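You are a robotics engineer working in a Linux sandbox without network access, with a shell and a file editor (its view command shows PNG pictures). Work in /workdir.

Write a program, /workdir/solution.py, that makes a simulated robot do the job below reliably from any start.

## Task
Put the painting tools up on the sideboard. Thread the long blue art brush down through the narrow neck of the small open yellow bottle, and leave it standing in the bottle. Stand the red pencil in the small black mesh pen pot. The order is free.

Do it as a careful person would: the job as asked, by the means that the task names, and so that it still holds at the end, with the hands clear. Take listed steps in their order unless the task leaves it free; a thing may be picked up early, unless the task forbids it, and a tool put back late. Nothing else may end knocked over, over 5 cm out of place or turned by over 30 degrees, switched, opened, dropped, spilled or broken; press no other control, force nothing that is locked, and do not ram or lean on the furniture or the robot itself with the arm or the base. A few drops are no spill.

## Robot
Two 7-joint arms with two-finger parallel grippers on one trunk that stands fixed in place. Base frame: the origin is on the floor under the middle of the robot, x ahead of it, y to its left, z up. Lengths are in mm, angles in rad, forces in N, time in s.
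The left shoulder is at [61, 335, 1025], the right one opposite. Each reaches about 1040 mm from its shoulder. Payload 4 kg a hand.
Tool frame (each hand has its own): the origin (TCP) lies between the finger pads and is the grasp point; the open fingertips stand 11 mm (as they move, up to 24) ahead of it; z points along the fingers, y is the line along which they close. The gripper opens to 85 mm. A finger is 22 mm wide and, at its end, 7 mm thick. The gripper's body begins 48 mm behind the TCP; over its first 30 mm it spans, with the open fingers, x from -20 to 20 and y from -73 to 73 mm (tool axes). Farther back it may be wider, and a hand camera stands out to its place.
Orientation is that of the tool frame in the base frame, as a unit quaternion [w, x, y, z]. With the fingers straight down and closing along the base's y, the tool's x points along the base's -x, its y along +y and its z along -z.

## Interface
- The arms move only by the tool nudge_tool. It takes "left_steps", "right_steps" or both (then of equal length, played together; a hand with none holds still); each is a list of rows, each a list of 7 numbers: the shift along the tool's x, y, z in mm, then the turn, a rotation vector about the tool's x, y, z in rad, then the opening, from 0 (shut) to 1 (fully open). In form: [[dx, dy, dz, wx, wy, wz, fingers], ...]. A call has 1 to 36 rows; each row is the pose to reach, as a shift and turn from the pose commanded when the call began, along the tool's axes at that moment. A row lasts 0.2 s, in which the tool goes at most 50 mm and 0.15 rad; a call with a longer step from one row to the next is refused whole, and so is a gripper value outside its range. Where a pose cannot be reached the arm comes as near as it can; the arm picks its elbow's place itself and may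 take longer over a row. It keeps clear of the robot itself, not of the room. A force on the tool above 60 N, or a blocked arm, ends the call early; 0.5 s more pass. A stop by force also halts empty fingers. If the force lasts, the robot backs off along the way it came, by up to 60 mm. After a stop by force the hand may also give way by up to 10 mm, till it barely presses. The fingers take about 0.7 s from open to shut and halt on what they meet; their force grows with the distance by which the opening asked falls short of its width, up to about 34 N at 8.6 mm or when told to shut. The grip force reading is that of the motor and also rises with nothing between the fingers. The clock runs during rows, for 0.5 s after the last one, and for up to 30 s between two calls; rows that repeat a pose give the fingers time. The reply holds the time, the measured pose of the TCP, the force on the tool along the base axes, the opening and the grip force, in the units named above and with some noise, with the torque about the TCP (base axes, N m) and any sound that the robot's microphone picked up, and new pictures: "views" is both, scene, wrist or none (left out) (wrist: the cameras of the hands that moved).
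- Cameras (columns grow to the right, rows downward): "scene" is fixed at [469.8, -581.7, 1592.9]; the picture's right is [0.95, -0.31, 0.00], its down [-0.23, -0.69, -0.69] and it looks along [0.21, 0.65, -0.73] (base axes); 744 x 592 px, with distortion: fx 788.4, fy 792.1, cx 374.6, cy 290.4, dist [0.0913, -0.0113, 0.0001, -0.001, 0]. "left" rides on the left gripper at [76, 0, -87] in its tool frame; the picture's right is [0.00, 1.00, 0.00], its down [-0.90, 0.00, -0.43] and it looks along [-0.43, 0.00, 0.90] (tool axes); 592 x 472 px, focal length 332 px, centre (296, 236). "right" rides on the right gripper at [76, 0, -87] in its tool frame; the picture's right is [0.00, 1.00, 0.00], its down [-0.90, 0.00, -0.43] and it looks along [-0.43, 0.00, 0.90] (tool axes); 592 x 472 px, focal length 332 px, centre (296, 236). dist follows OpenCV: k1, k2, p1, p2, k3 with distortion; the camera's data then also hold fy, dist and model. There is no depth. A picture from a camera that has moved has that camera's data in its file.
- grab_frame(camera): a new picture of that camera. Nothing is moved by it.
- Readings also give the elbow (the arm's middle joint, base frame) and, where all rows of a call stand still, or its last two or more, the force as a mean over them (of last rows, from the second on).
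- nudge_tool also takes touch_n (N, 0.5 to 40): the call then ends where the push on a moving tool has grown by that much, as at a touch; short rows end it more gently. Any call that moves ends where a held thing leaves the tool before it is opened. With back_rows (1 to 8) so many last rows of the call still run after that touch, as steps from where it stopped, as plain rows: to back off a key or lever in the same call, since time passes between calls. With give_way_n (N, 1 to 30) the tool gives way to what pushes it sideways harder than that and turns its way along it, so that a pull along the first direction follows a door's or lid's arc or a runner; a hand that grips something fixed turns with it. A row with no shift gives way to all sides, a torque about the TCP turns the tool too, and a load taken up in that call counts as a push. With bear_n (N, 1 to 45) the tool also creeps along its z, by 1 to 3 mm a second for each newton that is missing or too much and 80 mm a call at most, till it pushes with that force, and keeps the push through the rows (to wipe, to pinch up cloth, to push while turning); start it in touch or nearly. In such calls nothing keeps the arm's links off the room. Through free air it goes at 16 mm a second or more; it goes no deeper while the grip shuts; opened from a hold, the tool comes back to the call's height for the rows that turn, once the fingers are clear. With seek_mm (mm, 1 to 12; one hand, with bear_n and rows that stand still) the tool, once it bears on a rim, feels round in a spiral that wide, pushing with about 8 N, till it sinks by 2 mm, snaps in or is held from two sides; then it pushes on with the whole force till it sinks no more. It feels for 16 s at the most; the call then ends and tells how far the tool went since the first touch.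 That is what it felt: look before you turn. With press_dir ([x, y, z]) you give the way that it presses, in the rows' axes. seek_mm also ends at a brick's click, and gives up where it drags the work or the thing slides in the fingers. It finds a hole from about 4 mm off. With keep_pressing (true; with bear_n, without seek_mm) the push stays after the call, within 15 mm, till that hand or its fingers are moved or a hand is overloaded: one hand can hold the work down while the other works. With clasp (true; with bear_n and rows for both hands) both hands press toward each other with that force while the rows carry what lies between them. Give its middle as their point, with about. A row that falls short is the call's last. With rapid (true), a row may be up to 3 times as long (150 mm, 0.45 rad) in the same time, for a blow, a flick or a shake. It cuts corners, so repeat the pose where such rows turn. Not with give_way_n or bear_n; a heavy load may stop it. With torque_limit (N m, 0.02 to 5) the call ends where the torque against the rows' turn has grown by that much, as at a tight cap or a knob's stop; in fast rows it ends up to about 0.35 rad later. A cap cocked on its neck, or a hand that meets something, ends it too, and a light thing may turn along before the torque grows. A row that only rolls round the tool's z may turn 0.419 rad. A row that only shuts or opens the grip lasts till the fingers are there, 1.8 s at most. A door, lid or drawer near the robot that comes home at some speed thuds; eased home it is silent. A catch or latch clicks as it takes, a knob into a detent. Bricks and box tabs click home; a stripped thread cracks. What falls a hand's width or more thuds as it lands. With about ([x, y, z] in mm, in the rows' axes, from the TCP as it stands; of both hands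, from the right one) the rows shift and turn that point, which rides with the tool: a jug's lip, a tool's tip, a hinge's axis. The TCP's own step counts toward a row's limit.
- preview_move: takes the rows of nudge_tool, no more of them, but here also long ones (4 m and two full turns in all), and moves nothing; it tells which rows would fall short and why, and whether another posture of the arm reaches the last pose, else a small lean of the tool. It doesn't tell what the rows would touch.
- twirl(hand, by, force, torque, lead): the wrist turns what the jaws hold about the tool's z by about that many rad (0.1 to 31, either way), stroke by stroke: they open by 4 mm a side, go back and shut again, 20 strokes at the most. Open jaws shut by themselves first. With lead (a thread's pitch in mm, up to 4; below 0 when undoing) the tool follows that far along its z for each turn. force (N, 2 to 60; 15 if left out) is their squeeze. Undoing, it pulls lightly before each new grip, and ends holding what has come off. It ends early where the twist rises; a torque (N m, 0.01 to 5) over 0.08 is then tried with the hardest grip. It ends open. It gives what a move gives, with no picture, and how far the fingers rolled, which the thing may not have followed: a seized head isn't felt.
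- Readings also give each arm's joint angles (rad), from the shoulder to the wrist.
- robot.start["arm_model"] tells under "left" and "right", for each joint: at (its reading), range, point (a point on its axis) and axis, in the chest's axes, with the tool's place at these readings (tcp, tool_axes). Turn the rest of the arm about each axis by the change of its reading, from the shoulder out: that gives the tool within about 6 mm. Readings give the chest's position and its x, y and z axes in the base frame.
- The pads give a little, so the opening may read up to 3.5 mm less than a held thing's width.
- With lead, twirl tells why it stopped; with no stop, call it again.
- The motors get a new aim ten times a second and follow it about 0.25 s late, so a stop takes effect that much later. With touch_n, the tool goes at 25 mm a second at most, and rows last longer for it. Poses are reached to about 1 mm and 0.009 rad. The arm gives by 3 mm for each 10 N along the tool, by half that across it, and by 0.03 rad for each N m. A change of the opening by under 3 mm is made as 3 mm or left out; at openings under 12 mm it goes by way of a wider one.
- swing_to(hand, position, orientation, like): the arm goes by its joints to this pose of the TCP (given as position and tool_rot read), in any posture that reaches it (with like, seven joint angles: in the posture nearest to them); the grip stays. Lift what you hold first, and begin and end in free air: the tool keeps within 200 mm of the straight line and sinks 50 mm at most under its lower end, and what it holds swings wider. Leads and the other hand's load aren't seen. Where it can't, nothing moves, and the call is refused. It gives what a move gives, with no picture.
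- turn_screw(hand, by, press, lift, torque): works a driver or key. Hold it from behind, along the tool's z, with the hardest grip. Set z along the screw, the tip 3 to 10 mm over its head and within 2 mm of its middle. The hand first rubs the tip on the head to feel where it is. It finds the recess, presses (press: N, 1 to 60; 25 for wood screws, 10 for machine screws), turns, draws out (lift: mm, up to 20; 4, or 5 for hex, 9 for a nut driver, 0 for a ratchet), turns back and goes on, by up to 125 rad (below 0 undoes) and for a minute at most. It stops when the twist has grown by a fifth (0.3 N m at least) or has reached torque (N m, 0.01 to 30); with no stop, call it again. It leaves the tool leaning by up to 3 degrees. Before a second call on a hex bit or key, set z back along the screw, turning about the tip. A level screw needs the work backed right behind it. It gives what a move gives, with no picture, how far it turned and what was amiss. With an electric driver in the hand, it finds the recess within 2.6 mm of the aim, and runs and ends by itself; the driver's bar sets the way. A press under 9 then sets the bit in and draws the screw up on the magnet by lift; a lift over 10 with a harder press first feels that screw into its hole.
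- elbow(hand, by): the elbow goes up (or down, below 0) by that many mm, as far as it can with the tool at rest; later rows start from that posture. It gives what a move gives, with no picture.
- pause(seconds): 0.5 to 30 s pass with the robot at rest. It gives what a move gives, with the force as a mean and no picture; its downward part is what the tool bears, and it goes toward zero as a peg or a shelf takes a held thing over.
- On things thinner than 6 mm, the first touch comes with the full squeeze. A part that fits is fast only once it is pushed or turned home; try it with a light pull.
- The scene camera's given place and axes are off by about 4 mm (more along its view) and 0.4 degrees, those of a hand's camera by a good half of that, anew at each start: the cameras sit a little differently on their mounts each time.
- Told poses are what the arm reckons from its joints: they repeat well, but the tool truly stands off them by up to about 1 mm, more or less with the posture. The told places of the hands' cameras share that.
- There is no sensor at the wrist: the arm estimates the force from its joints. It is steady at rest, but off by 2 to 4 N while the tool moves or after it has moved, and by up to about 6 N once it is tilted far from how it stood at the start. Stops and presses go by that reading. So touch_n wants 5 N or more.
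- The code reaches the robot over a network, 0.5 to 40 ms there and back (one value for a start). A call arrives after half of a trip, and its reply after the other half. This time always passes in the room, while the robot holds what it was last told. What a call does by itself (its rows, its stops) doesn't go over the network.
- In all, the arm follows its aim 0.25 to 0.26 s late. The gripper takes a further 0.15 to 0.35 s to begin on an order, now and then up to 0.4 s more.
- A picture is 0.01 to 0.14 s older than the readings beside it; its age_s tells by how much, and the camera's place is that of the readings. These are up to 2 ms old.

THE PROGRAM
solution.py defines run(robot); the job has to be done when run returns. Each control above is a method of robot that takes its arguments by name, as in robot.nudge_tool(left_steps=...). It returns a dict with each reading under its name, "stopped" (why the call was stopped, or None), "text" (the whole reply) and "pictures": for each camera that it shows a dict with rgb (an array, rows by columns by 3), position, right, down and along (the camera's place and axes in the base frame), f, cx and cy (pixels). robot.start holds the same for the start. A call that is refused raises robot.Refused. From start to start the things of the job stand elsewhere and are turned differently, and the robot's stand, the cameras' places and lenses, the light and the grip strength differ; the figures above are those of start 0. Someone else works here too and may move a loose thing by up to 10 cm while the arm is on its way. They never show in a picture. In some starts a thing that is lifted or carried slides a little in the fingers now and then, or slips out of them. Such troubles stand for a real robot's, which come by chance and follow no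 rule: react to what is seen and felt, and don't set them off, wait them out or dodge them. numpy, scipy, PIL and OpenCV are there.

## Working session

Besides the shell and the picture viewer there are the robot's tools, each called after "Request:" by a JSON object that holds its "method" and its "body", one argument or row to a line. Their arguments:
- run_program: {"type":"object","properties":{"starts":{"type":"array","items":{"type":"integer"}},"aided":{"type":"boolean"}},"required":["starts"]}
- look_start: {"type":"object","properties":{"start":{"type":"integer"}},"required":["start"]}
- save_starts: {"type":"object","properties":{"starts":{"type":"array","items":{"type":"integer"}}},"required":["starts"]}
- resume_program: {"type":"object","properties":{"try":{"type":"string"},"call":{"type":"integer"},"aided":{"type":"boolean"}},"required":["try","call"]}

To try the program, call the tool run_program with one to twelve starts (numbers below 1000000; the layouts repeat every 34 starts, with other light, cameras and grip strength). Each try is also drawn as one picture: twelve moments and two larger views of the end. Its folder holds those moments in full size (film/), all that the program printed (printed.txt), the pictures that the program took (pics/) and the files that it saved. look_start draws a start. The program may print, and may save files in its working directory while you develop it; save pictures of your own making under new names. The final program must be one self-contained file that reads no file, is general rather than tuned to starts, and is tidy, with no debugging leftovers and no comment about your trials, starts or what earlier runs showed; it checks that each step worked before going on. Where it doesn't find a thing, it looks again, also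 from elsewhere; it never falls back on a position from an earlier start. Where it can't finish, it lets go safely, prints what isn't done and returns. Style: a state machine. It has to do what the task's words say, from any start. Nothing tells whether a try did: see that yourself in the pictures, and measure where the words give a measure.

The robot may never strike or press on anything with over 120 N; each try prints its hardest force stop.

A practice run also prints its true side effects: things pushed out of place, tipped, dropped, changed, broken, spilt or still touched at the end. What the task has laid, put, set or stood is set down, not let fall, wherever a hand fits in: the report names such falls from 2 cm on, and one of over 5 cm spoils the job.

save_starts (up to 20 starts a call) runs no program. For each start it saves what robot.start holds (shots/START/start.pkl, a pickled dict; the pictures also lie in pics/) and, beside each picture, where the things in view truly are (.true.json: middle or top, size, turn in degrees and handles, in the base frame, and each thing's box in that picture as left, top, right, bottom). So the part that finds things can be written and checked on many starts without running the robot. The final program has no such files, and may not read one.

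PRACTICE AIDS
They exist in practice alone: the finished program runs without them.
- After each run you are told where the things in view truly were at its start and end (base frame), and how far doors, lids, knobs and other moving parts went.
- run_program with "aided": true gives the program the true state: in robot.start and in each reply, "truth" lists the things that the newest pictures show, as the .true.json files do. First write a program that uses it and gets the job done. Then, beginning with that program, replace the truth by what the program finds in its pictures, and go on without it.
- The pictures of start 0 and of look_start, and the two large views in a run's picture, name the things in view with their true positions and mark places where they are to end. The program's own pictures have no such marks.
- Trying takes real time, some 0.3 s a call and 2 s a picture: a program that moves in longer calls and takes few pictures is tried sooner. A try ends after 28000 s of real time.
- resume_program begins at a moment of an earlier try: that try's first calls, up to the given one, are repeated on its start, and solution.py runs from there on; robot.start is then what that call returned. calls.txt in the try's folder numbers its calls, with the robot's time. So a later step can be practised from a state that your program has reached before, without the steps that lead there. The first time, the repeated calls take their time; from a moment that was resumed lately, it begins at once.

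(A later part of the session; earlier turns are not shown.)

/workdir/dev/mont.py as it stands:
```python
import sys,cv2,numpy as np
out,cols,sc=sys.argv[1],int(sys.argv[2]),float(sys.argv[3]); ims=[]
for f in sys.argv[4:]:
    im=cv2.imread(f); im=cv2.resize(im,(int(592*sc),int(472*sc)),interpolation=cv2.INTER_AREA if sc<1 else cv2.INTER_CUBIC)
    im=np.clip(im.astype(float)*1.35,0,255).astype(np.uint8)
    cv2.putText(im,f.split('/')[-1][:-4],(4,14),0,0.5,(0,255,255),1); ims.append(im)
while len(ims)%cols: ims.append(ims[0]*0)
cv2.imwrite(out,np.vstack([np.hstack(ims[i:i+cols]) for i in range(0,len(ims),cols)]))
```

Request:
{"method": "run_program", "body": {
  "starts": [1012,1013,1014,1015,1016,1017,1018,1019,1020,1021,1022],
  "aided": false
}}

```text
start 1012: the program ran to its end; ended at 286 s after 233 calls; force stops 0; side effects: none; picture: runs/017_start1012/film.png
truly, at the start (base frame, mm): pencil middle [730.0, -170.0, 804.0], turned 0.0 degrees; pen pot middle [800.0, -270.0, 849.0], turned 0.0 degrees; art brush middle [750.0, 120.0, 805.0], turned 0.0 degrees; gum bottle middle [770.0, -30.0, 847.0], turned 0.0 degrees; index card middle [670.0, 250.0, 800.0], turned -86.0 degrees
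truly, at the end (base frame, mm): pencil middle [829.0, -260.0, 889.0], turned -160.0 degrees; pen pot middle [801.0, -270.0, 849.0], turned 0.0 degrees; art brush middle [969.0, 73.0, 804.0], turned -72.0 degrees; gum bottle middle [770.0, -30.0, 847.0], turned 0.0 degrees; index card middle [670.0, 250.0, 800.0], turned -86.0 degrees; rubber stamp middle [690.0, 410.0, 839.0], turned -80.0 degrees; sponge middle [680.0, -450.0, 816.0]; spray bottle trigger middle [894.0, -456.0, 1025.0], turned to -0.0 degrees (shut 0.0, open 20.0)
truly, parts that move: spray bottle trigger turns from 0 (shut) to 20 (open) degrees: -0 at the start, -0 to -0 on the way, -0 at the end; top sideboard drawer slides from 0 (shut) to 308 (open) mm: 0 at the start, 0 to 0 on the way, 0 at the end; right sideboard door turns from 0 (shut) to 108 (open) degrees: 0 at the start, 0 to 0 on the way, 0 at the end; middle sideboard drawer slides from 0 (shut) to 308 (open) mm: 0 at the start, 0 to 0 on the way, 0 at the end
The art brush: it left the fingers.
The art brush: it left the fingers.
The art brush: it left the fingers.
The art brush: the fingers shut on nothing that fits.
The art brush: there is no way to take hold of it.
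The art brush: there is no way to take hold of it.
The art brush: there is no way to take hold of it.
The art brush: there is no way to take hold of it.
The art brush: there is no way to take hold of it.
The art brush: there is no way to take hold of it.
The art brush: there is no way to take hold of it.
The art brush: there is no way to take hold of it.
The art brush: there is no way to take hold of it.
The art brush: there is no way to take hold of it.
The art brush: there is no way to take hold of it.
The art brush: there is no way to take hold of it.
The art brush: there is no way to take hold of it.
The art brush: there is no way to take hold of it.
Done: the pencil stands in the pen pot.
Not done: the art brush does not stand in the yellow bottle.

start 1013: the program ran to its end; ended at 199 s after 129 calls; force stops 0; side effects: none; picture: runs/017_start1013/film.png
truly, at the start (base frame, mm): pencil middle [680.0, -70.0, 804.0], turned 0.0 degrees; pen pot middle [750.0, -170.0, 849.0], turned 0.0 degrees; art brush middle [700.0, 220.0, 805.0], turned 0.0 degrees; gum bottle middle [720.0, 70.0, 847.0], turned 0.0 degrees; index card middle [620.0, 350.0, 800.0], turned -86.0 degrees; sponge middle [630.0, -350.0, 816.0]
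truly, at the end (base frame, mm): pencil middle [777.0, -155.0, 888.0], turned -156.0 degrees; pen pot middle [750.0, -170.0, 849.0], turned 0.0 degrees; art brush middle [726.0, 66.0, 916.0], turned -33.0 degrees; gum bottle middle [718.0, 71.0, 847.0], turned 0.0 degrees; spray bottle trigger middle [844.0, -356.0, 1025.0], turned to -0.0 degrees (shut 0.0, open 20.0); sponge middle [630.0, -350.0, 816.0]; index card middle [620.0, 350.0, 800.0], turned -86.0 degrees; rubber stamp middle [640.0, 510.0, 839.0], turned -80.0 degrees; spray bottle middle [850.0, -320.0, 935.0], turned 80.0 degrees
truly, parts that move: spray bottle trigger turns from 0 (shut) to 20 (open) degrees: -0 at the start, -0 to -0 on the way, -0 at the end; top sideboard drawer slides from 0 (shut) to 308 (open) mm: 0 at the start, 0 to 0 on the way, 0 at the end; right sideboard door turns from 0 (shut) to 108 (open) degrees: 0 at the start, 0 to 0 on the way, 0 at the end; middle sideboard drawer slides from 0 (shut) to 308 (open) mm: 0 at the start, 0 to 0 on the way, 0 at the end
Done: the pencil stands in the pen pot.
Done: the art brush stands in the yellow bottle.

start 1014: the program ran to its end; ended at 282 s after 201 calls; force stops 0; side effects: none; picture: runs/017_start1014/film.png
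truly, at the start (base frame, mm): pencil middle [680.0, -20.0, 804.0], turned 0.0 degrees; pen pot middle [750.0, -120.0, 849.0], turned 0.0 degrees; art brush middle [700.0, 270.0, 805.0], turned 0.0 degrees; gum bottle middle [720.0, 120.0, 847.0], turned 0.0 degrees; sponge middle [630.0, -300.0, 816.0]; index card middle [620.0, 400.0, 800.0], turned -86.0 degrees; spray bottle trigger middle [844.0, -306.0, 1025.0], turned to -0.0 degrees (shut 0.0, open 20.0)
truly, at the end (base frame, mm): pencil middle [776.0, -103.0, 888.0], turned -147.0 degrees; pen pot middle [751.0, -119.0, 849.0], turned 0.0 degrees; art brush middle [727.0, 116.0, 916.0], turned -25.0 degrees; gum bottle middle [719.0, 120.0, 847.0], turned 0.0 degrees; spray bottle trigger middle [844.0, -306.0, 1025.0], turned to -0.0 degrees (shut 0.0, open 20.0); sponge middle [630.0, -300.0, 816.0]; index card middle [620.0, 400.0, 800.0], turned -86.0 degrees; spray bottle middle [850.0, -270.0, 935.0], turned 80.0 degrees
truly, parts that move: spray bottle trigger turns from 0 (shut) to 20 (open) degrees: -0 at the start, -0 to -0 on the way, -0 at the end; top sideboard drawer slides from 0 (shut) to 308 (open) mm: 0 at the start, 0 to 0 on the way, 0 at the end; right sideboard door turns from 0 (shut) to 108 (open) degrees: 0 at the start, 0 to 0 on the way, 0 at the end; middle sideboard drawer slides from 0 (shut) to 308 (open) mm: 0 at the start, 0 to 0 on the way, 0 at the end
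The pencil: it left the fingers.
The art brush: it left the fingers.
The art brush: it left the fingers.
Done: the pencil stands in the pen pot.
Done: the art brush stands in the yellow bottle.

start 1015: the program ran to its end; ended at 200 s after 134 calls; force stops 0; side effects: none; picture: runs/017_start1015/film.png
truly, at the start (base frame, mm): pencil middle [680.0, -20.0, 804.0], turned 0.0 degrees; pen pot middle [750.0, -120.0, 849.0], turned 0.0 degrees; art brush middle [700.0, 270.0, 805.0], turned 0.0 degrees; gum bottle middle [720.0, 120.0, 847.0], turned 0.0 degrees; sponge middle [630.0, -300.0, 816.0]
truly, at the end (base frame, mm): pencil middle [776.0, -104.0, 888.0], turned -149.0 degrees; pen pot middle [750.0, -120.0, 849.0], turned 0.0 degrees; art brush middle [727.0, 116.0, 916.0], turned -27.0 degrees; gum bottle middle [720.0, 121.0, 847.0], turned 0.0 degrees; spray bottle trigger middle [844.0, -306.0, 1025.0], turned to -0.0 degrees (shut 0.0, open 20.0); sponge middle [630.0, -300.0, 816.0]; index card middle [620.0, 400.0, 800.0], turned -86.0 degrees; spray bottle middle [850.0, -270.0, 935.0], turned 80.0 degrees
truly, parts that move: spray bottle trigger turns from 0 (shut) to 20 (open) degrees: -0 at the start, -0 to -0 on the way, -0 at the end; top sideboard drawer slides from 0 (shut) to 308 (open) mm: 0 at the start, 0 to 0 on the way, 0 at the end; right sideboard door turns from 0 (shut) to 108 (open) degrees: 0 at the start, 0 to 0 on the way, 0 at the end; middle sideboard drawer slides from 0 (shut) to 308 (open) mm: 0 at the start, 0 to 0 on the way, 0 at the end
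Done: the pencil stands in the pen pot.
Done: the art brush stands in the yellow bottle.

start 1016: the program ran to its end; ended at 196 s after 129 calls; force stops 0; side effects: none; picture: runs/017_start1016/film.png
truly, at the start (base frame, mm): pencil middle [680.0, -70.0, 804.0], turned 0.0 degrees; pen pot middle [750.0, -170.0, 849.0], turned 0.0 degrees; art brush middle [700.0, 220.0, 805.0], turned 0.0 degrees; gum bottle middle [720.0, 70.0, 847.0], turned 0.0 degrees; sponge middle [630.0, -350.0, 816.0]; index card middle [620.0, 350.0, 800.0], turned -86.0 degrees
truly, at the end (base frame, mm): pencil middle [776.0, -155.0, 888.0], turned -150.0 degrees; pen pot middle [750.0, -170.0, 849.0], turned 0.0 degrees; art brush middle [728.0, 65.0, 916.0], turned -29.0 degrees; gum bottle middle [720.0, 69.0, 847.0], turned 0.0 degrees; spray bottle trigger middle [844.0, -356.0, 1025.0], turned to -0.0 degrees (shut 0.0, open 20.0); sponge middle [630.0, -350.0, 816.0]; index card middle [620.0, 350.0, 800.0], turned -86.0 degrees; rubber stamp middle [640.0, 510.0, 839.0], turned -80.0 degrees; spray bottle middle [850.0, -320.0, 935.0], turned 80.0 degrees
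truly, parts that move: spray bottle trigger turns from 0 (shut) to 20 (open) degrees: -0 at the start, -0 to -0 on the way, -0 at the end; top sideboard drawer slides from 0 (shut) to 308 (open) mm: 0 at the start, 0 to 0 on the way, 0 at the end; right sideboard door turns from 0 (shut) to 108 (open) degrees: 0 at the start, 0 to 0 on the way, 0 at the end; middle sideboard drawer slides from 0 (shut) to 308 (open) mm: 0 at the start, 0 to 0 on the way, 0 at the end
Done: the pencil stands in the pen pot.
Done: the art brush stands in the yellow bottle.

start 1017: the program ran to its end; ended at 231 s after 153 calls; force stops 0; side effects: none; picture: runs/017_start1017/film.png
truly, at the start (base frame, mm): pencil middle [680.0, -220.0, 804.0], turned 0.0 degrees; pen pot middle [750.0, -320.0, 849.0], turned 0.0 degrees; art brush middle [700.0, 70.0, 805.0], turned 0.0 degrees; gum bottle middle [720.0, -80.0, 847.0], turned 0.0 degrees; index card middle [620.0, 200.0, 800.0], turned -86.0 degrees; rubber stamp middle [640.0, 360.0, 839.0], turned -80.0 degrees
truly, at the end (base frame, mm): pencil middle [779.0, -313.0, 889.0], turned -162.0 degrees; pen pot middle [750.0, -320.0, 849.0], turned 0.0 degrees; art brush middle [728.0, -88.0, 913.0], turned -45.0 degrees; gum bottle middle [720.0, -79.0, 847.0], turned 0.0 degrees; rubber stamp middle [640.0, 360.0, 839.0], turned -80.0 degrees; index card middle [620.0, 200.0, 800.0], turned -86.0 degrees; spray bottle trigger middle [844.0, -506.0, 1025.0], turned to -0.0 degrees (shut 0.0, open 20.0); sponge middle [630.0, -500.0, 816.0]; ink pad middle [790.0, 360.0, 808.0], turned -90.0 degrees
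truly, parts that move: spray bottle trigger turns from 0 (shut) to 20 (open) degrees: -0 at the start, -0 to -0 on the way, -0 at the end; top sideboard drawer slides from 0 (shut) to 308 (open) mm: 0 at the start, 0 to 0 on the way, 0 at the end; right sideboard door turns from 0 (shut) to 108 (open) degrees: 0 at the start, 0 to 0 on the way, 0 at the end; middle sideboard drawer slides from 0 (shut) to 308 (open) mm: 0 at the start, 0 to 0 on the way, 0 at the end
The art brush: it left the fingers.
Done: the pencil stands in the pen pot.
Done: the art brush stands in the yellow bottle.

start 1018: the program ran to its end; ended at 198 s after 129 calls; force stops 0; side effects: none; picture: runs/017_start1018/film.png
truly, at the start (base frame, mm): pencil middle [680.0, -120.0, 804.0], turned 0.0 degrees; pen pot middle [750.0, -220.0, 849.0], turned 0.0 degrees; art brush middle [700.0, 170.0, 805.0], turned 0.0 degrees; gum bottle middle [720.0, 20.0, 847.0], turned 0.0 degrees; sponge middle [630.0, -400.0, 816.0]
truly, at the end (base frame, mm): pencil middle [778.0, -207.0, 889.0], turned -155.0 degrees; pen pot middle [750.0, -220.0, 849.0], turned 0.0 degrees; art brush middle [728.0, 12.0, 913.0], turned -44.0 degrees; gum bottle middle [719.0, 20.0, 847.0], turned 0.0 degrees; index card middle [620.0, 300.0, 800.0], turned -86.0 degrees; spray bottle trigger middle [844.0, -406.0, 1025.0], turned to -0.0 degrees (shut 0.0, open 20.0); sponge middle [630.0, -400.0, 816.0]; rubber stamp middle [640.0, 460.0, 839.0], turned -80.0 degrees; spray bottle middle [850.0, -370.0, 935.0], turned 80.0 degrees
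truly, parts that move: spray bottle trigger turns from 0 (shut) to 20 (open) degrees: -0 at the start, -0 to -0 on the way, -0 at the end; top sideboard drawer slides from 0 (shut) to 308 (open) mm: 0 at the start, 0 to 0 on the way, 0 at the end; right sideboard door turns from 0 (shut) to 108 (open) degrees: 0 at the start, 0 to 0 on the way, 0 at the end; middle sideboard drawer slides from 0 (shut) to 308 (open) mm: 0 at the start, 0 to 0 on the way, 0 at the end
Done: the pencil stands in the pen pot.
Done: the art brush stands in the yellow bottle.

start 1019: the program ran to its end; ended at 227 s after 152 calls; force stops 0; side effects: none; picture: runs/017_start1019/film.png
truly, at the start (base frame, mm): pencil middle [680.0, -70.0, 804.0], turned 0.0 degrees; pen pot middle [750.0, -170.0, 849.0], turned 0.0 degrees; art brush middle [700.0, 220.0, 805.0], turned 0.0 degrees; gum bottle middle [720.0, 70.0, 847.0], turned 0.0 degrees; index card middle [620.0, 350.0, 800.0], turned -86.0 degrees
truly, at the end (base frame, mm): pencil middle [778.0, -154.0, 889.0], turned -149.0 degrees; pen pot middle [751.0, -170.0, 849.0], turned 0.0 degrees; art brush middle [727.0, 64.0, 916.0], turned -34.0 degrees; gum bottle middle [719.0, 70.0, 847.0], turned 0.0 degrees; spray bottle trigger middle [844.0, -356.0, 1025.0], turned to -0.0 degrees (shut 0.0, open 20.0); sponge middle [630.0, -350.0, 816.0]; index card middle [620.0, 350.0, 800.0], turned -86.0 degrees; rubber stamp middle [640.0, 510.0, 839.0], turned -80.0 degrees; spray bottle middle [850.0, -320.0, 935.0], turned 80.0 degrees
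truly, parts that move: spray bottle trigger turns from 0 (shut) to 20 (open) degrees: -0 at the start, -0 to -0 on the way, -0 at the end; top sideboard drawer slides from 0 (shut) to 308 (open) mm: 0 at the start, 0 to 0 on the way, 0 at the end; right sideboard door turns from 0 (shut) to 108 (open) degrees: 0 at the start, 0 to 0 on the way, 0 at the end; middle sideboard drawer slides from 0 (shut) to 308 (open) mm: 0 at the start, 0 to 0 on the way, 0 at the end
The pencil: it left the fingers.
Done: the pencil stands in the pen pot.
Done: the art brush stands in the yellow bottle.

start 1020: the program ran to its end; ended at 226 s after 154 calls; force stops 0; side effects: none; picture: runs/017_start1020/film.png
truly, at the start (base frame, mm): pencil middle [680.0, -120.0, 804.0], turned 0.0 degrees; pen pot middle [750.0, -220.0, 849.0], turned 0.0 degrees; art brush middle [700.0, 170.0, 805.0], turned 0.0 degrees; gum bottle middle [720.0, 20.0, 847.0], turned 0.0 degrees; sponge middle [630.0, -400.0, 816.0]
truly, at the end (base frame, mm): pencil middle [763.0, -212.0, 875.0], turned -148.0 degrees; pen pot middle [750.0, -220.0, 849.0], turned 0.0 degrees; art brush middle [728.0, 12.0, 914.0], turned -41.0 degrees; gum bottle middle [719.0, 20.0, 847.0], turned 0.0 degrees; index card middle [620.0, 300.0, 800.0], turned -86.0 degrees; spray bottle trigger middle [844.0, -406.0, 1025.0], turned to -0.0 degrees (shut 0.0, open 20.0); sponge middle [630.0, -400.0, 816.0]; rubber stamp middle [640.0, 460.0, 839.0], turned -80.0 degrees; spray bottle middle [850.0, -370.0, 935.0], turned 80.0 degrees
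truly, parts that move: spray bottle trigger turns from 0 (shut) to 20 (open) degrees: -0 at the start, -0 to -0 on the way, -0 at the end; top sideboard drawer slides from 0 (shut) to 308 (open) mm: 0 at the start, 0 to 0 on the way, 0 at the end; right sideboard door turns from 0 (shut) to 108 (open) degrees: 0 at the start, 0 to 0 on the way, 0 at the end; middle sideboard drawer slides from 0 (shut) to 308 (open) mm: 0 at the start, 0 to 0 on the way, 0 at the end
The pencil: it left the fingers.
Done: the pencil stands in the pen pot.
Done: the art brush stands in the yellow bottle.

start 1021: the program ran to its end; ended at 205 s after 143 calls; force stops 0; side effects: none; picture: runs/017_start1021/film.png
truly, at the start (base frame, mm): pencil middle [680.0, -120.0, 804.0], turned 0.0 degrees; pen pot middle [750.0, -220.0, 849.0], turned 0.0 degrees; art brush middle [700.0, 170.0, 805.0], turned 0.0 degrees; gum bottle middle [720.0, 20.0, 847.0], turned 0.0 degrees; sponge middle [630.0, -400.0, 816.0]
truly, at the end (base frame, mm): pencil middle [777.0, -207.0, 889.0], turned -153.0 degrees; pen pot middle [750.0, -220.0, 849.0], turned 0.0 degrees; art brush middle [729.0, 13.0, 914.0], turned -40.0 degrees; gum bottle middle [720.0, 21.0, 847.0], turned 0.0 degrees; index card middle [620.0, 300.0, 800.0], turned -86.0 degrees; spray bottle trigger middle [844.0, -406.0, 1025.0], turned to -0.0 degrees (shut 0.0, open 20.0); sponge middle [630.0, -400.0, 816.0]; rubber stamp middle [640.0, 460.0, 839.0], turned -80.0 degrees; spray bottle middle [850.0, -370.0, 935.0], turned 80.0 degrees
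truly, parts that move: spray bottle trigger turns from 0 (shut) to 20 (open) degrees: -0 at the start, -0 to -0 on the way, -0 at the end; top sideboard drawer slides from 0 (shut) to 308 (open) mm: 0 at the start, 0 to 0 on the way, 0 at the end; right sideboard door turns from 0 (shut) to 108 (open) degrees: 0 at the start, 0 to 0 on the way, 0 at the end; middle sideboard drawer slides from 0 (shut) to 308 (open) mm: 0 at the start, 0 to 0 on the way, 0 at the end
Done: the pencil stands in the pen pot.
Done: the art brush stands in the yellow bottle.

start 1022: the program ran to its end; ended at 196 s after 129 calls; force stops 0; side effects: none; picture: runs/017_start1022/film.png
truly, at the start (base frame, mm): pencil middle [680.0, -120.0, 804.0], turned 0.0 degrees; pen pot middle [750.0, -220.0, 849.0], turned 0.0 degrees; art brush middle [700.0, 170.0, 805.0], turned 0.0 degrees; gum bottle middle [720.0, 20.0, 847.0], turned 0.0 degrees; index card middle [620.0, 300.0, 800.0], turned -86.0 degrees; sponge middle [630.0, -400.0, 816.0]
truly, at the end (base frame, mm): pencil middle [778.0, -207.0, 889.0], turned -154.0 degrees; pen pot middle [750.0, -219.0, 849.0], turned 0.0 degrees; art brush middle [728.0, 15.0, 916.0], turned -37.0 degrees; gum bottle middle [720.0, 20.0, 847.0], turned 0.0 degrees; index card middle [620.0, 300.0, 800.0], turned -86.0 degrees; spray bottle trigger middle [844.0, -406.0, 1025.0], turned to -0.0 degrees (shut 0.0, open 20.0); sponge middle [630.0, -400.0, 816.0]; rubber stamp middle [640.0, 460.0, 839.0], turned -80.0 degrees; spray bottle middle [850.0, -370.0, 935.0], turned 80.0 degrees
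truly, parts that move: spray bottle trigger turns from 0 (shut) to 20 (open) degrees: -0 at the start, -0 to -0 on the way, -0 at the end; top sideboard drawer slides from 0 (shut) to 308 (open) mm: 0 at the start, 0 to 0 on the way, 0 at the end; right sideboard door turns from 0 (shut) to 108 (open) degrees: 0 at the start, 0 to 0 on the way, 0 at the end; middle sideboard drawer slides from 0 (shut) to 308 (open) mm: 0 at the start, 0 to 0 on the way, 0 at the end
Done: the pencil stands in the pen pot.
Done: the art brush stands in the yellow bottle.
```

Request:
{"method": "run_program", "body": {
  "starts": [1023,1024,1025,1026,1027,1028,1029,1030,1031,1032,1033],
  "aided": false
}}

```text
start 1023: the program ran to its end; ended at 224 s after 152 calls; force stops 0; side effects: none; picture: runs/018_start1023/film.png
truly, at the start (base frame, mm): pencil middle [680.0, -120.0, 804.0], turned 0.0 degrees; pen pot middle [750.0, -220.0, 849.0], turned 0.0 degrees; art brush middle [700.0, 170.0, 805.0], turned 0.0 degrees; gum bottle middle [720.0, 20.0, 847.0], turned 0.0 degrees; index card middle [620.0, 300.0, 800.0], turned -86.0 degrees; sponge middle [630.0, -400.0, 816.0]
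truly, at the end (base frame, mm): pencil middle [777.0, -204.0, 889.0], turned -150.0 degrees; pen pot middle [750.0, -220.0, 849.0], turned 0.0 degrees; art brush middle [727.0, 13.0, 916.0], turned -44.0 degrees; gum bottle middle [720.0, 20.0, 847.0], turned 0.0 degrees; index card middle [620.0, 300.0, 800.0], turned -86.0 degrees; spray bottle trigger middle [844.0, -406.0, 1025.0], turned to -0.0 degrees (shut 0.0, open 20.0); sponge middle [630.0, -400.0, 816.0]; rubber stamp middle [640.0, 460.0, 839.0], turned -80.0 degrees; spray bottle middle [850.0, -370.0, 935.0], turned 80.0 degrees
truly, parts that move: spray bottle trigger turns from 0 (shut) to 20 (open) degrees: -0 at the start, -0 to -0 on the way, -0 at the end; top sideboard drawer slides from 0 (shut) to 308 (open) mm: 0 at the start, 0 to 0 on the way, 0 at the end; right sideboard door turns from 0 (shut) to 108 (open) degrees: 0 at the start, 0 to 0 on the way, 0 at the end; middle sideboard drawer slides from 0 (shut) to 308 (open) mm: 0 at the start, 0 to 0 on the way, 0 at the end
The art brush: it left the fingers.
Done: the pencil stands in the pen pot.
Done: the art brush stands in the yellow bottle.

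start 1024: the program ran to its end; ended at 224 s after 152 calls; force stops 0; side effects: none; picture: runs/018_start1024/film.png
truly, at the start (base frame, mm): pencil middle [680.0, -120.0, 804.0], turned 0.0 degrees; pen pot middle [750.0, -220.0, 849.0], turned 0.0 degrees; art brush middle [700.0, 170.0, 805.0], turned 0.0 degrees; gum bottle middle [720.0, 20.0, 847.0], turned 0.0 degrees; sponge middle [630.0, -400.0, 816.0]
truly, at the end (base frame, mm): pencil middle [777.0, -205.0, 888.0], turned -144.0 degrees; pen pot middle [750.0, -220.0, 849.0], turned 0.0 degrees; art brush middle [727.0, 13.0, 916.0], turned -43.0 degrees; gum bottle middle [719.0, 20.0, 847.0], turned 0.0 degrees; index card middle [620.0, 300.0, 800.0], turned -86.0 degrees; spray bottle trigger middle [844.0, -406.0, 1025.0], turned to -0.0 degrees (shut 0.0, open 20.0); sponge middle [630.0, -400.0, 816.0]; rubber stamp middle [640.0, 460.0, 839.0], turned -80.0 degrees; spray bottle middle [850.0, -370.0, 935.0], turned 80.0 degrees
truly, parts that move: spray bottle trigger turns from 0 (shut) to 20 (open) degrees: -0 at the start, -0 to -0 on the way, -0 at the end; top sideboard drawer slides from 0 (shut) to 308 (open) mm: 0 at the start, 0 to 0 on the way, 0 at the end; right sideboard door turns from 0 (shut) to 108 (open) degrees: 0 at the start, 0 to 0 on the way, 0 at the end; middle sideboard drawer slides from 0 (shut) to 308 (open) mm: 0 at the start, 0 to 0 on the way, 0 at the end
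The pencil: it left the fingers.
Done: the pencil stands in the pen pot.
Done: the art brush stands in the yellow bottle.

start 1025: the program ran to its end; ended at 227 s after 154 calls; force stops 0; side effects: none; picture: runs/018_start1025/film.png
truly, at the start (base frame, mm): pencil middle [680.0, -120.0, 804.0], turned 0.0 degrees; pen pot middle [750.0, -220.0, 849.0], turned 0.0 degrees; art brush middle [700.0, 170.0, 805.0], turned 0.0 degrees; gum bottle middle [720.0, 20.0, 847.0], turned 0.0 degrees; index card middle [620.0, 300.0, 800.0], turned -86.0 degrees
truly, at the end (base frame, mm): pencil middle [778.0, -206.0, 889.0], turned -155.0 degrees; pen pot middle [751.0, -219.0, 849.0], turned 0.0 degrees; art brush middle [726.0, 17.0, 916.0], turned -34.0 degrees; gum bottle middle [719.0, 21.0, 847.0], turned 0.0 degrees; index card middle [620.0, 300.0, 800.0], turned -86.0 degrees; spray bottle trigger middle [844.0, -406.0, 1025.0], turned to -0.0 degrees (shut 0.0, open 20.0); sponge middle [630.0, -400.0, 816.0]; rubber stamp middle [640.0, 460.0, 839.0], turned -80.0 degrees; spray bottle middle [850.0, -370.0, 935.0], turned 80.0 degrees
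truly, parts that move: spray bottle trigger turns from 0 (shut) to 20 (open) degrees: -0 at the start, -0 to -0 on the way, -0 at the end; top sideboard drawer slides from 0 (shut) to 308 (open) mm: 0 at the start, 0 to 0 on the way, 0 at the end; right sideboard door turns from 0 (shut) to 108 (open) degrees: 0 at the start, 0 to 0 on the way, 0 at the end; middle sideboard drawer slides from 0 (shut) to 308 (open) mm: 0 at the start, 0 to 0 on the way, 0 at the end
The pencil: it left the fingers.
Done: the pencil stands in the pen pot.
Done: the art brush stands in the yellow bottle.

start 1026: the program ran to its end; ended at 275 s after 178 calls; force stops 0; side effects: none; picture: runs/018_start1026/film.png
truly, at the start (base frame, mm): pencil middle [680.0, -220.0, 804.0], turned 0.0 degrees; pen pot middle [750.0, -320.0, 849.0], turned 0.0 degrees; art brush middle [700.0, 70.0, 805.0], turned 0.0 degrees; gum bottle middle [720.0, -80.0, 847.0], turned 0.0 degrees
truly, at the end (base frame, mm): pencil middle [778.0, -309.0, 889.0], turned 19.0 degrees; pen pot middle [750.0, -320.0, 849.0], turned 0.0 degrees; art brush middle [728.0, -87.0, 916.0], turned -42.0 degrees; gum bottle middle [720.0, -80.0, 847.0], turned 0.0 degrees; rubber stamp middle [640.0, 360.0, 839.0], turned -80.0 degrees; index card middle [620.0, 200.0, 800.0], turned -86.0 degrees; spray bottle trigger middle [844.0, -506.0, 1025.0], turned to -0.0 degrees (shut 0.0, open 20.0); sponge middle [630.0, -500.0, 816.0]; ink pad middle [790.0, 360.0, 808.0], turned -90.0 degrees
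truly, parts that move: spray bottle trigger turns from 0 (shut) to 20 (open) degrees: -0 at the start, -0 to -0 on the way, -0 at the end; top sideboard drawer slides from 0 (shut) to 308 (open) mm: 0 at the start, 0 to 0 on the way, 0 at the end; right sideboard door turns from 0 (shut) to 108 (open) degrees: 0 at the start, 0 to 0 on the way, 0 at the end; middle sideboard drawer slides from 0 (shut) to 308 (open) mm: 0 at the start, 0 to 0 on the way, 0 at the end
The pencil: it left the fingers.
The art brush: it left the fingers.
Done: the pencil stands in the pen pot.
Done: the art brush stands in the yellow bottle.

start 1027: the program ran to its end; ended at 193 s after 129 calls; force stops 0; side effects: none; picture: runs/018_start1027/film.png
truly, at the start (base frame, mm): pencil middle [680.0, -120.0, 804.0], turned 0.0 degrees; pen pot middle [750.0, -220.0, 849.0], turned 0.0 degrees; art brush middle [700.0, 170.0, 805.0], turned 0.0 degrees; gum bottle middle [720.0, 20.0, 847.0], turned 0.0 degrees; index card middle [620.0, 300.0, 800.0], turned -86.0 degrees
truly, at the end (base frame, mm): pencil middle [777.0, -206.0, 888.0], turned -156.0 degrees; pen pot middle [749.0, -220.0, 849.0], turned 0.0 degrees; art brush middle [727.0, 13.0, 914.0], turned -40.0 degrees; gum bottle middle [718.0, 21.0, 847.0], turned 0.0 degrees; index card middle [620.0, 300.0, 800.0], turned -86.0 degrees; spray bottle trigger middle [844.0, -406.0, 1025.0], turned to -0.0 degrees (shut 0.0, open 20.0); sponge middle [630.0, -400.0, 816.0]; rubber stamp middle [640.0, 460.0, 839.0], turned -80.0 degrees; spray bottle middle [850.0, -370.0, 935.0], turned 80.0 degrees
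truly, parts that move: spray bottle trigger turns from 0 (shut) to 20 (open) degrees: -0 at the start, -0 to -0 on the way, -0 at the end; top sideboard drawer slides from 0 (shut) to 308 (open) mm: 0 at the start, 0 to 0 on the way, 0 at the end; right sideboard door turns from 0 (shut) to 108 (open) degrees: 0 at the start, 0 to 0 on the way, 0 at the end; middle sideboard drawer slides from 0 (shut) to 308 (open) mm: 0 at the start, 0 to 0 on the way, 0 at the end
Done: the pencil stands in the pen pot.
Done: the art brush stands in the yellow bottle.

start 1028: the program ran to its end; ended at 206 s after 143 calls; force stops 0; side effects: none; picture: runs/018_start1028/film.png
truly, at the start (base frame, mm): pencil middle [680.0, -70.0, 804.0], turned 0.0 degrees; pen pot middle [750.0, -170.0, 849.0], turned 0.0 degrees; art brush middle [700.0, 220.0, 805.0], turned 0.0 degrees; gum bottle middle [720.0, 70.0, 847.0], turned 0.0 degrees; sponge middle [630.0, -350.0, 816.0]
truly, at the end (base frame, mm): pencil middle [777.0, -155.0, 889.0], turned -149.0 degrees; pen pot middle [750.0, -170.0, 849.0], turned 0.0 degrees; art brush middle [730.0, 65.0, 914.0], turned -28.0 degrees; gum bottle middle [719.0, 70.0, 847.0], turned 0.0 degrees; spray bottle trigger middle [844.0, -356.0, 1025.0], turned to -0.0 degrees (shut 0.0, open 20.0); sponge middle [630.0, -350.0, 816.0]; index card middle [620.0, 350.0, 800.0], turned -86.0 degrees; rubber stamp middle [640.0, 510.0, 839.0], turned -80.0 degrees; spray bottle middle [850.0, -320.0, 935.0], turned 80.0 degrees
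truly, parts that move: spray bottle trigger turns from 0 (shut) to 20 (open) degrees: -0 at the start, -0 to -0 on the way, -0 at the end; top sideboard drawer slides from 0 (shut) to 308 (open) mm: 0 at the start, 0 to 0 on the way, 0 at the end; right sideboard door turns from 0 (shut) to 108 (open) degrees: 0 at the start, 0 to 0 on the way, 0 at the end; middle sideboard drawer slides from 0 (shut) to 308 (open) mm: 0 at the start, 0 to 0 on the way, 0 at the end
Done: the pencil stands in the pen pot.
Done: the art brush stands in the yellow bottle.

start 1029: the program ran to its end; ended at 208 s after 143 calls; force stops 0; side effects: none; picture: runs/018_start1029/film.png
truly, at the start (base frame, mm): pencil middle [680.0, -170.0, 804.0], turned 0.0 degrees; pen pot middle [750.0, -270.0, 849.0], turned 0.0 degrees; art brush middle [700.0, 120.0, 805.0], turned 0.0 degrees; gum bottle middle [720.0, -30.0, 847.0], turned 0.0 degrees
truly, at the end (base frame, mm): pencil middle [779.0, -262.0, 889.0], turned -158.0 degrees; pen pot middle [750.0, -270.0, 849.0], turned 0.0 degrees; art brush middle [727.0, -36.0, 916.0], turned -39.0 degrees; gum bottle middle [720.0, -29.0, 847.0], turned 0.0 degrees; index card middle [620.0, 250.0, 800.0], turned -86.0 degrees; rubber stamp middle [640.0, 410.0, 839.0], turned -80.0 degrees; spray bottle trigger middle [844.0, -456.0, 1025.0], turned to -0.0 degrees (shut 0.0, open 20.0); sponge middle [630.0, -450.0, 816.0]
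truly, parts that move: spray bottle trigger turns from 0 (shut) to 20 (open) degrees: -0 at the start, -0 to -0 on the way, -0 at the end; top sideboard drawer slides from 0 (shut) to 308 (open) mm: 0 at the start, 0 to 0 on the way, 0 at the end; right sideboard door turns from 0 (shut) to 108 (open) degrees: 0 at the start, 0 to 0 on the way, 0 at the end; middle sideboard drawer slides from 0 (shut) to 308 (open) mm: 0 at the start, 0 to 0 on the way, 0 at the end
Done: the pencil stands in the pen pot.
Done: the art brush stands in the yellow bottle.

start 1030: the program ran to its end; ended at 240 s after 168 calls; force stops 0; side effects: none; picture: runs/018_start1030/film.png
truly, at the start (base frame, mm): pencil middle [680.0, -120.0, 804.0], turned 0.0 degrees; pen pot middle [750.0, -220.0, 849.0], turned 0.0 degrees; art brush middle [700.0, 170.0, 805.0], turned 0.0 degrees; gum bottle middle [720.0, 20.0, 847.0], turned 0.0 degrees
truly, at the end (base frame, mm): pencil middle [777.0, -205.0, 888.0], turned -149.0 degrees; pen pot middle [751.0, -221.0, 849.0], turned 0.0 degrees; art brush middle [729.0, 12.0, 914.0], turned -40.0 degrees; gum bottle middle [720.0, 20.0, 847.0], turned 0.0 degrees; index card middle [620.0, 300.0, 800.0], turned -86.0 degrees; spray bottle trigger middle [844.0, -406.0, 1025.0], turned to -0.0 degrees (shut 0.0, open 20.0); sponge middle [630.0, -400.0, 816.0]; rubber stamp middle [640.0, 460.0, 839.0], turned -80.0 degrees; spray bottle middle [850.0, -370.0, 935.0], turned 80.0 degrees
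truly, parts that move: spray bottle trigger turns from 0 (shut) to 20 (open) degrees: -0 at the start, -0 to -0 on the way, -0 at the end; top sideboard drawer slides from 0 (shut) to 308 (open) mm: 0 at the start, 0 to 0 on the way, 0 at the end; right sideboard door turns from 0 (shut) to 108 (open) degrees: 0 at the start, 0 to 0 on the way, 0 at the end; middle sideboard drawer slides from 0 (shut) to 308 (open) mm: 0 at the start, 0 to 0 on the way, 0 at the end
The pencil: it left the fingers.
Done: the pencil stands in the pen pot.
Done: the art brush stands in the yellow bottle.

start 1031: the program ran to its end; ended at 213 s after 148 calls; force stops 0; side effects: none; picture: runs/018_start1031/film.png
truly, at the start (base frame, mm): pencil middle [680.0, -220.0, 804.0], turned 0.0 degrees; pen pot middle [750.0, -320.0, 849.0], turned 0.0 degrees; art brush middle [700.0, 70.0, 805.0], turned 0.0 degrees; gum bottle middle [720.0, -80.0, 847.0], turned 0.0 degrees; index card middle [620.0, 200.0, 800.0], turned -86.0 degrees
truly, at the end (base frame, mm): pencil middle [778.0, -309.0, 889.0], turned -159.0 degrees; pen pot middle [750.0, -320.0, 849.0], turned 0.0 degrees; art brush middle [728.0, -89.0, 913.0], turned -46.0 degrees; gum bottle middle [720.0, -80.0, 847.0], turned 0.0 degrees; rubber stamp middle [640.0, 360.0, 839.0], turned -80.0 degrees; index card middle [620.0, 200.0, 800.0], turned -86.0 degrees; spray bottle trigger middle [844.0, -506.0, 1025.0], turned to -0.0 degrees (shut 0.0, open 20.0); sponge middle [630.0, -500.0, 816.0]; ink pad middle [790.0, 360.0, 808.0], turned -90.0 degrees
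truly, parts that move: spray bottle trigger turns from 0 (shut) to 20 (open) degrees: -0 at the start, -0 to -0 on the way, -0 at the end; top sideboard drawer slides from 0 (shut) to 308 (open) mm: 0 at the start, 0 to 0 on the way, 0 at the end; right sideboard door turns from 0 (shut) to 108 (open) degrees: 0 at the start, 0 to 0 on the way, 0 at the end; middle sideboard drawer slides from 0 (shut) to 308 (open) mm: 0 at the start, 0 to 0 on the way, 0 at the end
Done: the pencil stands in the pen pot.
Done: the art brush stands in the yellow bottle.

start 1032: the program ran to its end; ended at 193 s after 129 calls; force stops 0; side effects: none; picture: runs/018_start1032/film.png
truly, at the start (base frame, mm): pencil middle [680.0, -70.0, 804.0], turned 0.0 degrees; pen pot middle [750.0, -170.0, 849.0], turned 0.0 degrees; art brush middle [700.0, 220.0, 805.0], turned 0.0 degrees; gum bottle middle [720.0, 70.0, 847.0], turned 0.0 degrees; sponge middle [630.0, -350.0, 816.0]; index card middle [620.0, 350.0, 800.0], turned -86.0 degrees
truly, at the end (base frame, mm): pencil middle [776.0, -155.0, 889.0], turned -152.0 degrees; pen pot middle [749.0, -171.0, 849.0], turned 0.0 degrees; art brush middle [728.0, 66.0, 916.0], turned -29.0 degrees; gum bottle middle [720.0, 70.0, 847.0], turned 0.0 degrees; spray bottle trigger middle [844.0, -356.0, 1025.0], turned to -0.0 degrees (shut 0.0, open 20.0); sponge middle [630.0, -350.0, 816.0]; index card middle [620.0, 350.0, 800.0], turned -86.0 degrees; rubber stamp middle [640.0, 510.0, 839.0], turned -80.0 degrees; spray bottle middle [850.0, -320.0, 935.0], turned 80.0 degrees
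truly, parts that move: spray bottle trigger turns from 0 (shut) to 20 (open) degrees: -0 at the start, -0 to -0 on the way, -0 at the end; top sideboard drawer slides from 0 (shut) to 308 (open) mm: 0 at the start, 0 to 0 on the way, 0 at the end; right sideboard door turns from 0 (shut) to 108 (open) degrees: 0 at the start, 0 to 0 on the way, 0 at the end; middle sideboard drawer slides from 0 (shut) to 308 (open) mm: 0 at the start, 0 to 0 on the way, 0 at the end
Done: the pencil stands in the pen pot.
Done: the art brush stands in the yellow bottle.

start 1033: the program ran to its end; ended at 196 s after 130 calls; force stops 0; side effects: none; picture: runs/018_start1033/film.png
truly, at the start (base frame, mm): pencil middle [680.0, -120.0, 804.0], turned 0.0 degrees; pen pot middle [750.0, -220.0, 849.0], turned 0.0 degrees; art brush middle [700.0, 170.0, 805.0], turned 0.0 degrees; gum bottle middle [720.0, 20.0, 847.0], turned 0.0 degrees; index card middle [620.0, 300.0, 800.0], turned -86.0 degrees
truly, at the end (base frame, mm): pencil middle [778.0, -206.0, 889.0], turned -150.0 degrees; pen pot middle [751.0, -221.0, 849.0], turned 0.0 degrees; art brush middle [725.0, 14.0, 916.0], turned -43.0 degrees; gum bottle middle [718.0, 21.0, 847.0], turned 0.0 degrees; index card middle [620.0, 300.0, 800.0], turned -86.0 degrees; spray bottle trigger middle [844.0, -406.0, 1025.0], turned to -0.0 degrees (shut 0.0, open 20.0); sponge middle [630.0, -400.0, 816.0]; rubber stamp middle [640.0, 460.0, 839.0], turned -80.0 degrees; spray bottle middle [850.0, -370.0, 935.0], turned 80.0 degrees
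truly, parts that move: spray bottle trigger turns from 0 (shut) to 20 (open) degrees: -0 at the start, -0 to -0 on the way, -0 at the end; top sideboard drawer slides from 0 (shut) to 308 (open) mm: 0 at the start, 0 to 0 on the way, 0 at the end; right sideboard door turns from 0 (shut) to 108 (open) degrees: 0 at the start, 0 to 0 on the way, 0 at the end; middle sideboard drawer slides from 0 (shut) to 308 (open) mm: 0 at the start, 0 to 0 on the way, 0 at the end
Done: the pencil stands in the pen pot.
Done: the art brush stands in the yellow bottle.
```

View /workdir/runs/017_start1012/film.png

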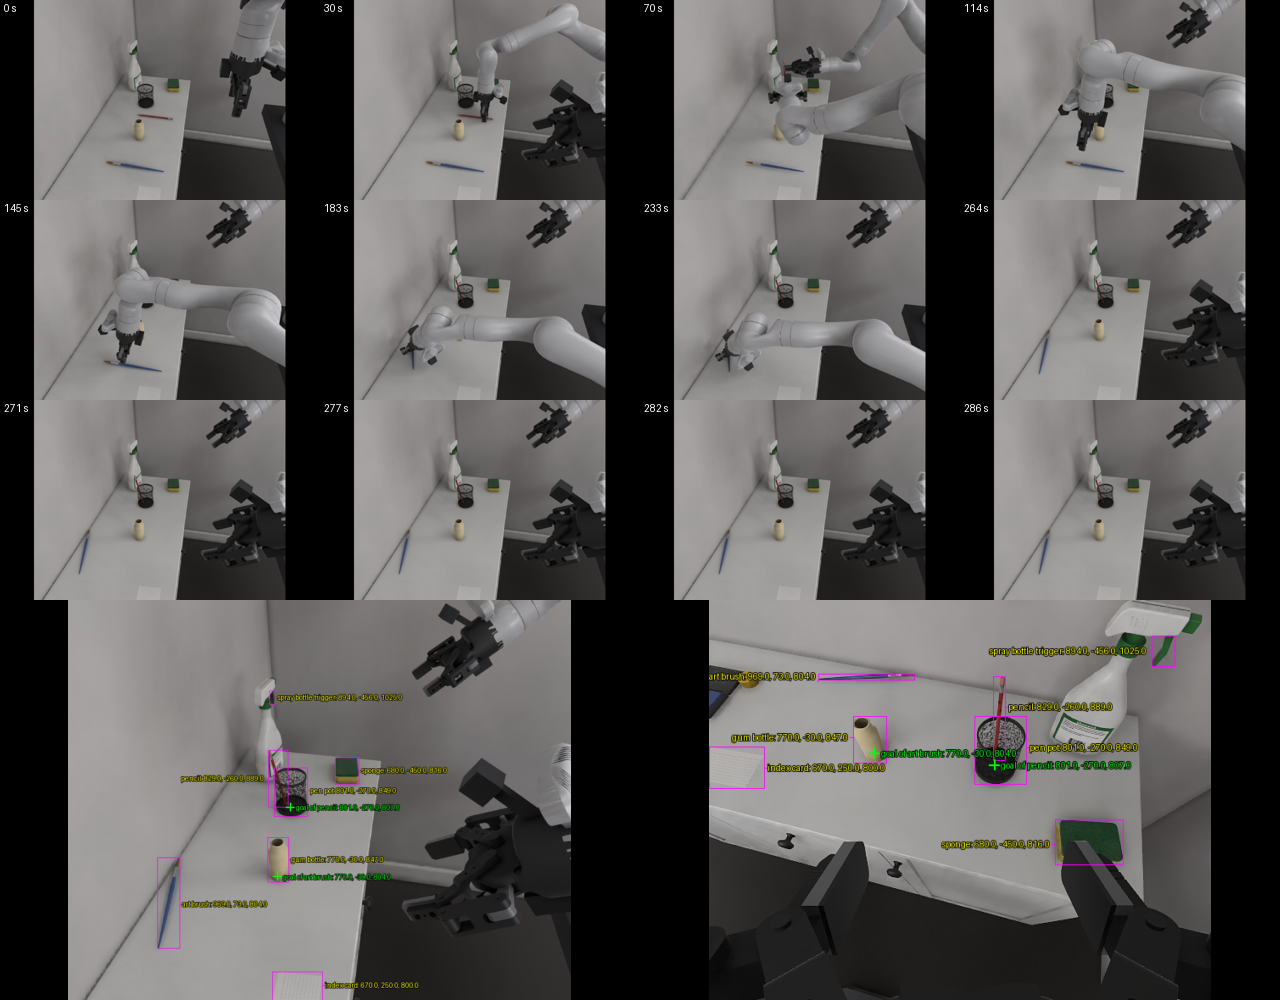

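```bash
cd /workdir && cut -c1-170 runs/017_start1012/calls.txt | sed -n 60,190p; ls runs/017_start1012/pics | grep png | tr '\n' ' ' | cut -c1-3000
```

```text
60 97.0 s nudge_tool
61 100.7 s swing_to
62 102.4 s nudge_tool
63 103.9 s nudge_tool
64 108.6 s swing_to
65 108.6 s grab_frame
66 108.7 s grab_frame
67 108.8 s grab_frame
68 110.2 s preview_move
69 113.5 s nudge_tool
70 113.5 s grab_frame
71 113.5 s grab_frame
72 113.6 s grab_frame
73 115.7 s nudge_tool
74 115.7 s grab_frame
75 115.7 s grab_frame
76 117.5 s nudge_tool
77 121.0 s nudge_tool
78 121.9 s nudge_tool
79 121.9 s grab_frame
80 122.0 s grab_frame
81 124.0 s nudge_tool
82 125.3 s nudge_tool
83 126.6 s nudge_tool
84 127.9 s nudge_tool
85 129.6 s nudge_tool
86 130.9 s nudge_tool
87 132.4 s nudge_tool
88 137.3 s swing_to
89 137.3 s grab_frame
90 137.4 s grab_frame
91 137.5 s grab_frame
92 138.9 s preview_move
93 142.2 s nudge_tool
94 142.2 s grab_frame
95 142.3 s grab_frame
96 142.3 s grab_frame
97 144.9 s nudge_tool
98 144.9 s grab_frame
99 145.0 s grab_frame
100 146.6 s nudge_tool
101 150.4 s nudge_tool
102 151.3 s nudge_tool
103 151.3 s grab_frame
104 151.4 s grab_frame
105 153.3 s nudge_tool
106 154.6 s nudge_tool
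107 156.0 s nudge_tool
108 157.5 s nudge_tool
109 159.2 s nudge_tool
110 160.7 s nudge_tool
111 162.4 s nudge_tool
112 167.3 s swing_to
113 167.3 s grab_frame
114 167.4 s grab_frame
115 167.4 s grab_frame
116 168.6 s preview_move
117 173.7 s nudge_tool
118 175.2 s nudge_tool
119 175.2 s grab_frame
120 175.3 s grab_frame
121 175.3 s grab_frame
122 177.7 s nudge_tool
123 177.7 s grab_frame
124 177.7 s grab_frame
125 179.6 s nudge_tool
126 182.2 s nudge_tool
127 183.2 s nudge_tool
128 183.2 s grab_frame
129 183.2 s grab_frame
130 186.0 s nudge_tool
131 186.2 s preview_move
132 187.5 s nudge_tool
133 187.5 s grab_frame
134 187.6 s grab_frame
135 187.6 s grab_frame
136 190.1 s nudge_tool
137 190.1 s grab_frame
138 190.2 s grab_frame
139 192.0 s nudge_tool
140 194.8 s nudge_tool
141 195.7 s nudge_tool
142 195.7 s grab_frame
143 195.8 s grab_frame
144 197.7 s nudge_tool
145 199.0 s nudge_tool
146 200.4 s nudge_tool
147 201.7 s nudge_tool
148 203.4 s nudge_tool
149 204.9 s nudge_tool
150 206.8 s nudge_tool
151 216.8 s swing_to
152 216.8 s grab_frame
153 216.8 s grab_frame
154 216.9 s grab_frame
155 218.0 s preview_move
156 223.3 s nudge_tool
157 224.6 s nudge_tool
158 224.6 s grab_frame
159 224.7 s grab_frame
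160 224.7 s grab_frame
161 227.3 s nudge_tool
162 227.3 s grab_frame
163 227.4 s grab_frame
164 229.1 s nudge_tool
165 232.0 s nudge_tool
166 233.0 s nudge_tool
167 233.0 s grab_frame
168 233.0 s grab_frame
169 235.7 s nudge_tool
170 235.9 s preview_move
171 237.3 s nudge_tool
172 237.3 s grab_frame
173 237.4 s grab_frame
174 237.4 s grab_frame
175 240.0 s nudge_tool
176 240.0 s grab_frame
177 240.1 s grab_frame
178 241.8 s nudge_tool
179 244.4 s nudge_tool
180 245.3 s nudge_tool
181 245.3 s grab_frame
182 245.4 s grab_frame
183 247.3 s nudge_tool
184 248.6 s nudge_tool
185 250.3 s nudge_tool
186 252.3 s nudge_tool
187 254.1 s nudge_tool
188 264.0 s swing_to
189 264.0 s grab_frame
190 264.0 s grab_frame
000_left.png 000_right.png 000_scene.png 005_scene.png 006_left.png 007_right.png 012_right.png 013_left.png 014_scene.png 016_right.png 017_scene.png 022_right.png 023_scene.png 041_left.png 043_left.png 047_left.png 049_left.png 053_left.png 055_left.png 061_left.png 063_left.png 071_left.png 073_left.png 081_scene.png 082_left.png 083_right.png 086_left.png 087_right.png 088_scene.png 090_left.png 091_scene.png 096_left.png 097_scene.png 108_scene.png 109_left.png 110_right.png 113_left.png 114_right.png 115_scene.png 117_left.png 118_scene.png 122_left.png 123_scene.png 133_scene.png 134_left.png 135_right.png 139_left.png 140_right.png 141_scene.png 143_left.png 144_scene.png 148_left.png 149_scene.png 153_left.png 154_right.png 155_scene.png 157_left.png 158_scene.png 162_left.png 163_scene.png 173_scene.png 174_left.png 175_right.png 179_left.png 180_right.png 181_scene.png 183_left.png 184_scene.png 188_left.png 189_scene.png 193_left.png 194_right.png 195_scene.png 197_left.png 198_scene.png 202_left.png 203_scene.png 211_scene.png 212_left.png 213_right.png 214_scene.png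 215_left.png 216_right.png 217_scene.png 218_left.png 219_right.png 220_scene.png 221_left.png 222_right.png 223_scene.png 224_left.png 225_right.png 226_scene.png 227_left.png 228_right.png 229_scene.png 230_left.png 231_right.png 232_scene.png 233_left.png 234_right.png 235_scene.png 236_left.png 237_right.png 238_scene.png 239_left.png 240_right.png 241_scene.png 242_left.png 243_right.png 244_scene.png 245_left.png 246_right.png 247_scene.png 248_left.png 249_right.png 250_scene.png 251_left.png 252_right.png 253_scene.png 254_left.png 255_right.png 
```

```bash
cd /workdir/runs/017_start1012/pics && python3 ../../../dev/mont.py /tmp/m1.png 4 0.55 081_scene.png 108_scene.png 133_scene.png 144_scene.png 149_scene.png 155_scene.png 163_scene.png 173_scene.png 189_scene.png 195_scene.png 203_scene.png 211_scene.png; cd /workdir; cat dev/p9_dev.py | head -80
```

```text
# ---- DEV ONLY
import builtins
_log = open("trace.txt", "w")
def _p(*a): builtins.print(*a, file=_log, flush=True)
def print(*a): _p("SAY", *a); builtins.print(*a)
class Spy:
    def __init__(s, robot):
        s._r = robot; s.start = robot.start; s.Refused = robot.Refused; s.T = {}; s.n = 0
        s.truth(robot.start)
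    def truth(s, r):
        for t in r.get("truth") or []:
            if t["name"] in ("pencil", "art brush", "pen pot", "gum bottle"):
                v = (t["centre"], t.get("yaw"), t.get("tilt"), t.get("foot_top_z"))
                if s.T.get(t["name"]) != v: _p("      TRUTH", t["name"], *v)
                s.T[t["name"]] = v
    def __getattr__(s, name):
        f = getattr(s._r, name)
        def call(**k):
            s.n += 1
            r = f(**k)
            if name == "preview_move":
                if "would fall short" in r["text"]: _p("   ", s.n, "preview", r["text"][:200])
            elif name == "grab_frame": _p("   ", s.n, "pic", k["camera"])
            else:
                for h in ("left", "right"):
                    if h + "_position" in r:
                        _p("   ", s.n, name[:5], h, "t", r["t"], r[h + "_position"], "q", [round(q, 1) for q in r[h + "_joint angles"]], "el", [round(e) for e in r[h + "_elbow"]], "F", r[h + "_contact_force"], "o", r[h + "_opening"], (r["stopped"] or "")[:90], *[l for l in r["text"].split("\n") if "sound" in l or "heard" in l])
            s.truth(r)
            return r
        return call
def _spy(name):
    f = globals()[name]
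    def g(*a, **k):
        r = f(*a, **k); _p("      ", name, r if not hasattr(r, "ends") else (r.ends[:, :3 if r.propped else 2].round(1).tolist(), round(r.fit, 2))); return r
    globals()[name] = g
def _state(name):
    f = getattr(Job, name)
    def g(self): _p("STATE", self.rod.name, name); return f(self)
    setattr(Job, name, g)
np.set_printoptions(precision=3, suppress=True, legacy="1.25")
for _n in ("find_raised", "find_lying", "find_propped", "lying_fit", "nearest_point", "standing_fit"): _spy(_n)
for _n in "locate search approach descend pinch lift carry align enter lower release verify recheck lay_down recover give_up".split(): _state(_n)
_run = run
def run(robot): _run(Spy(robot))
```

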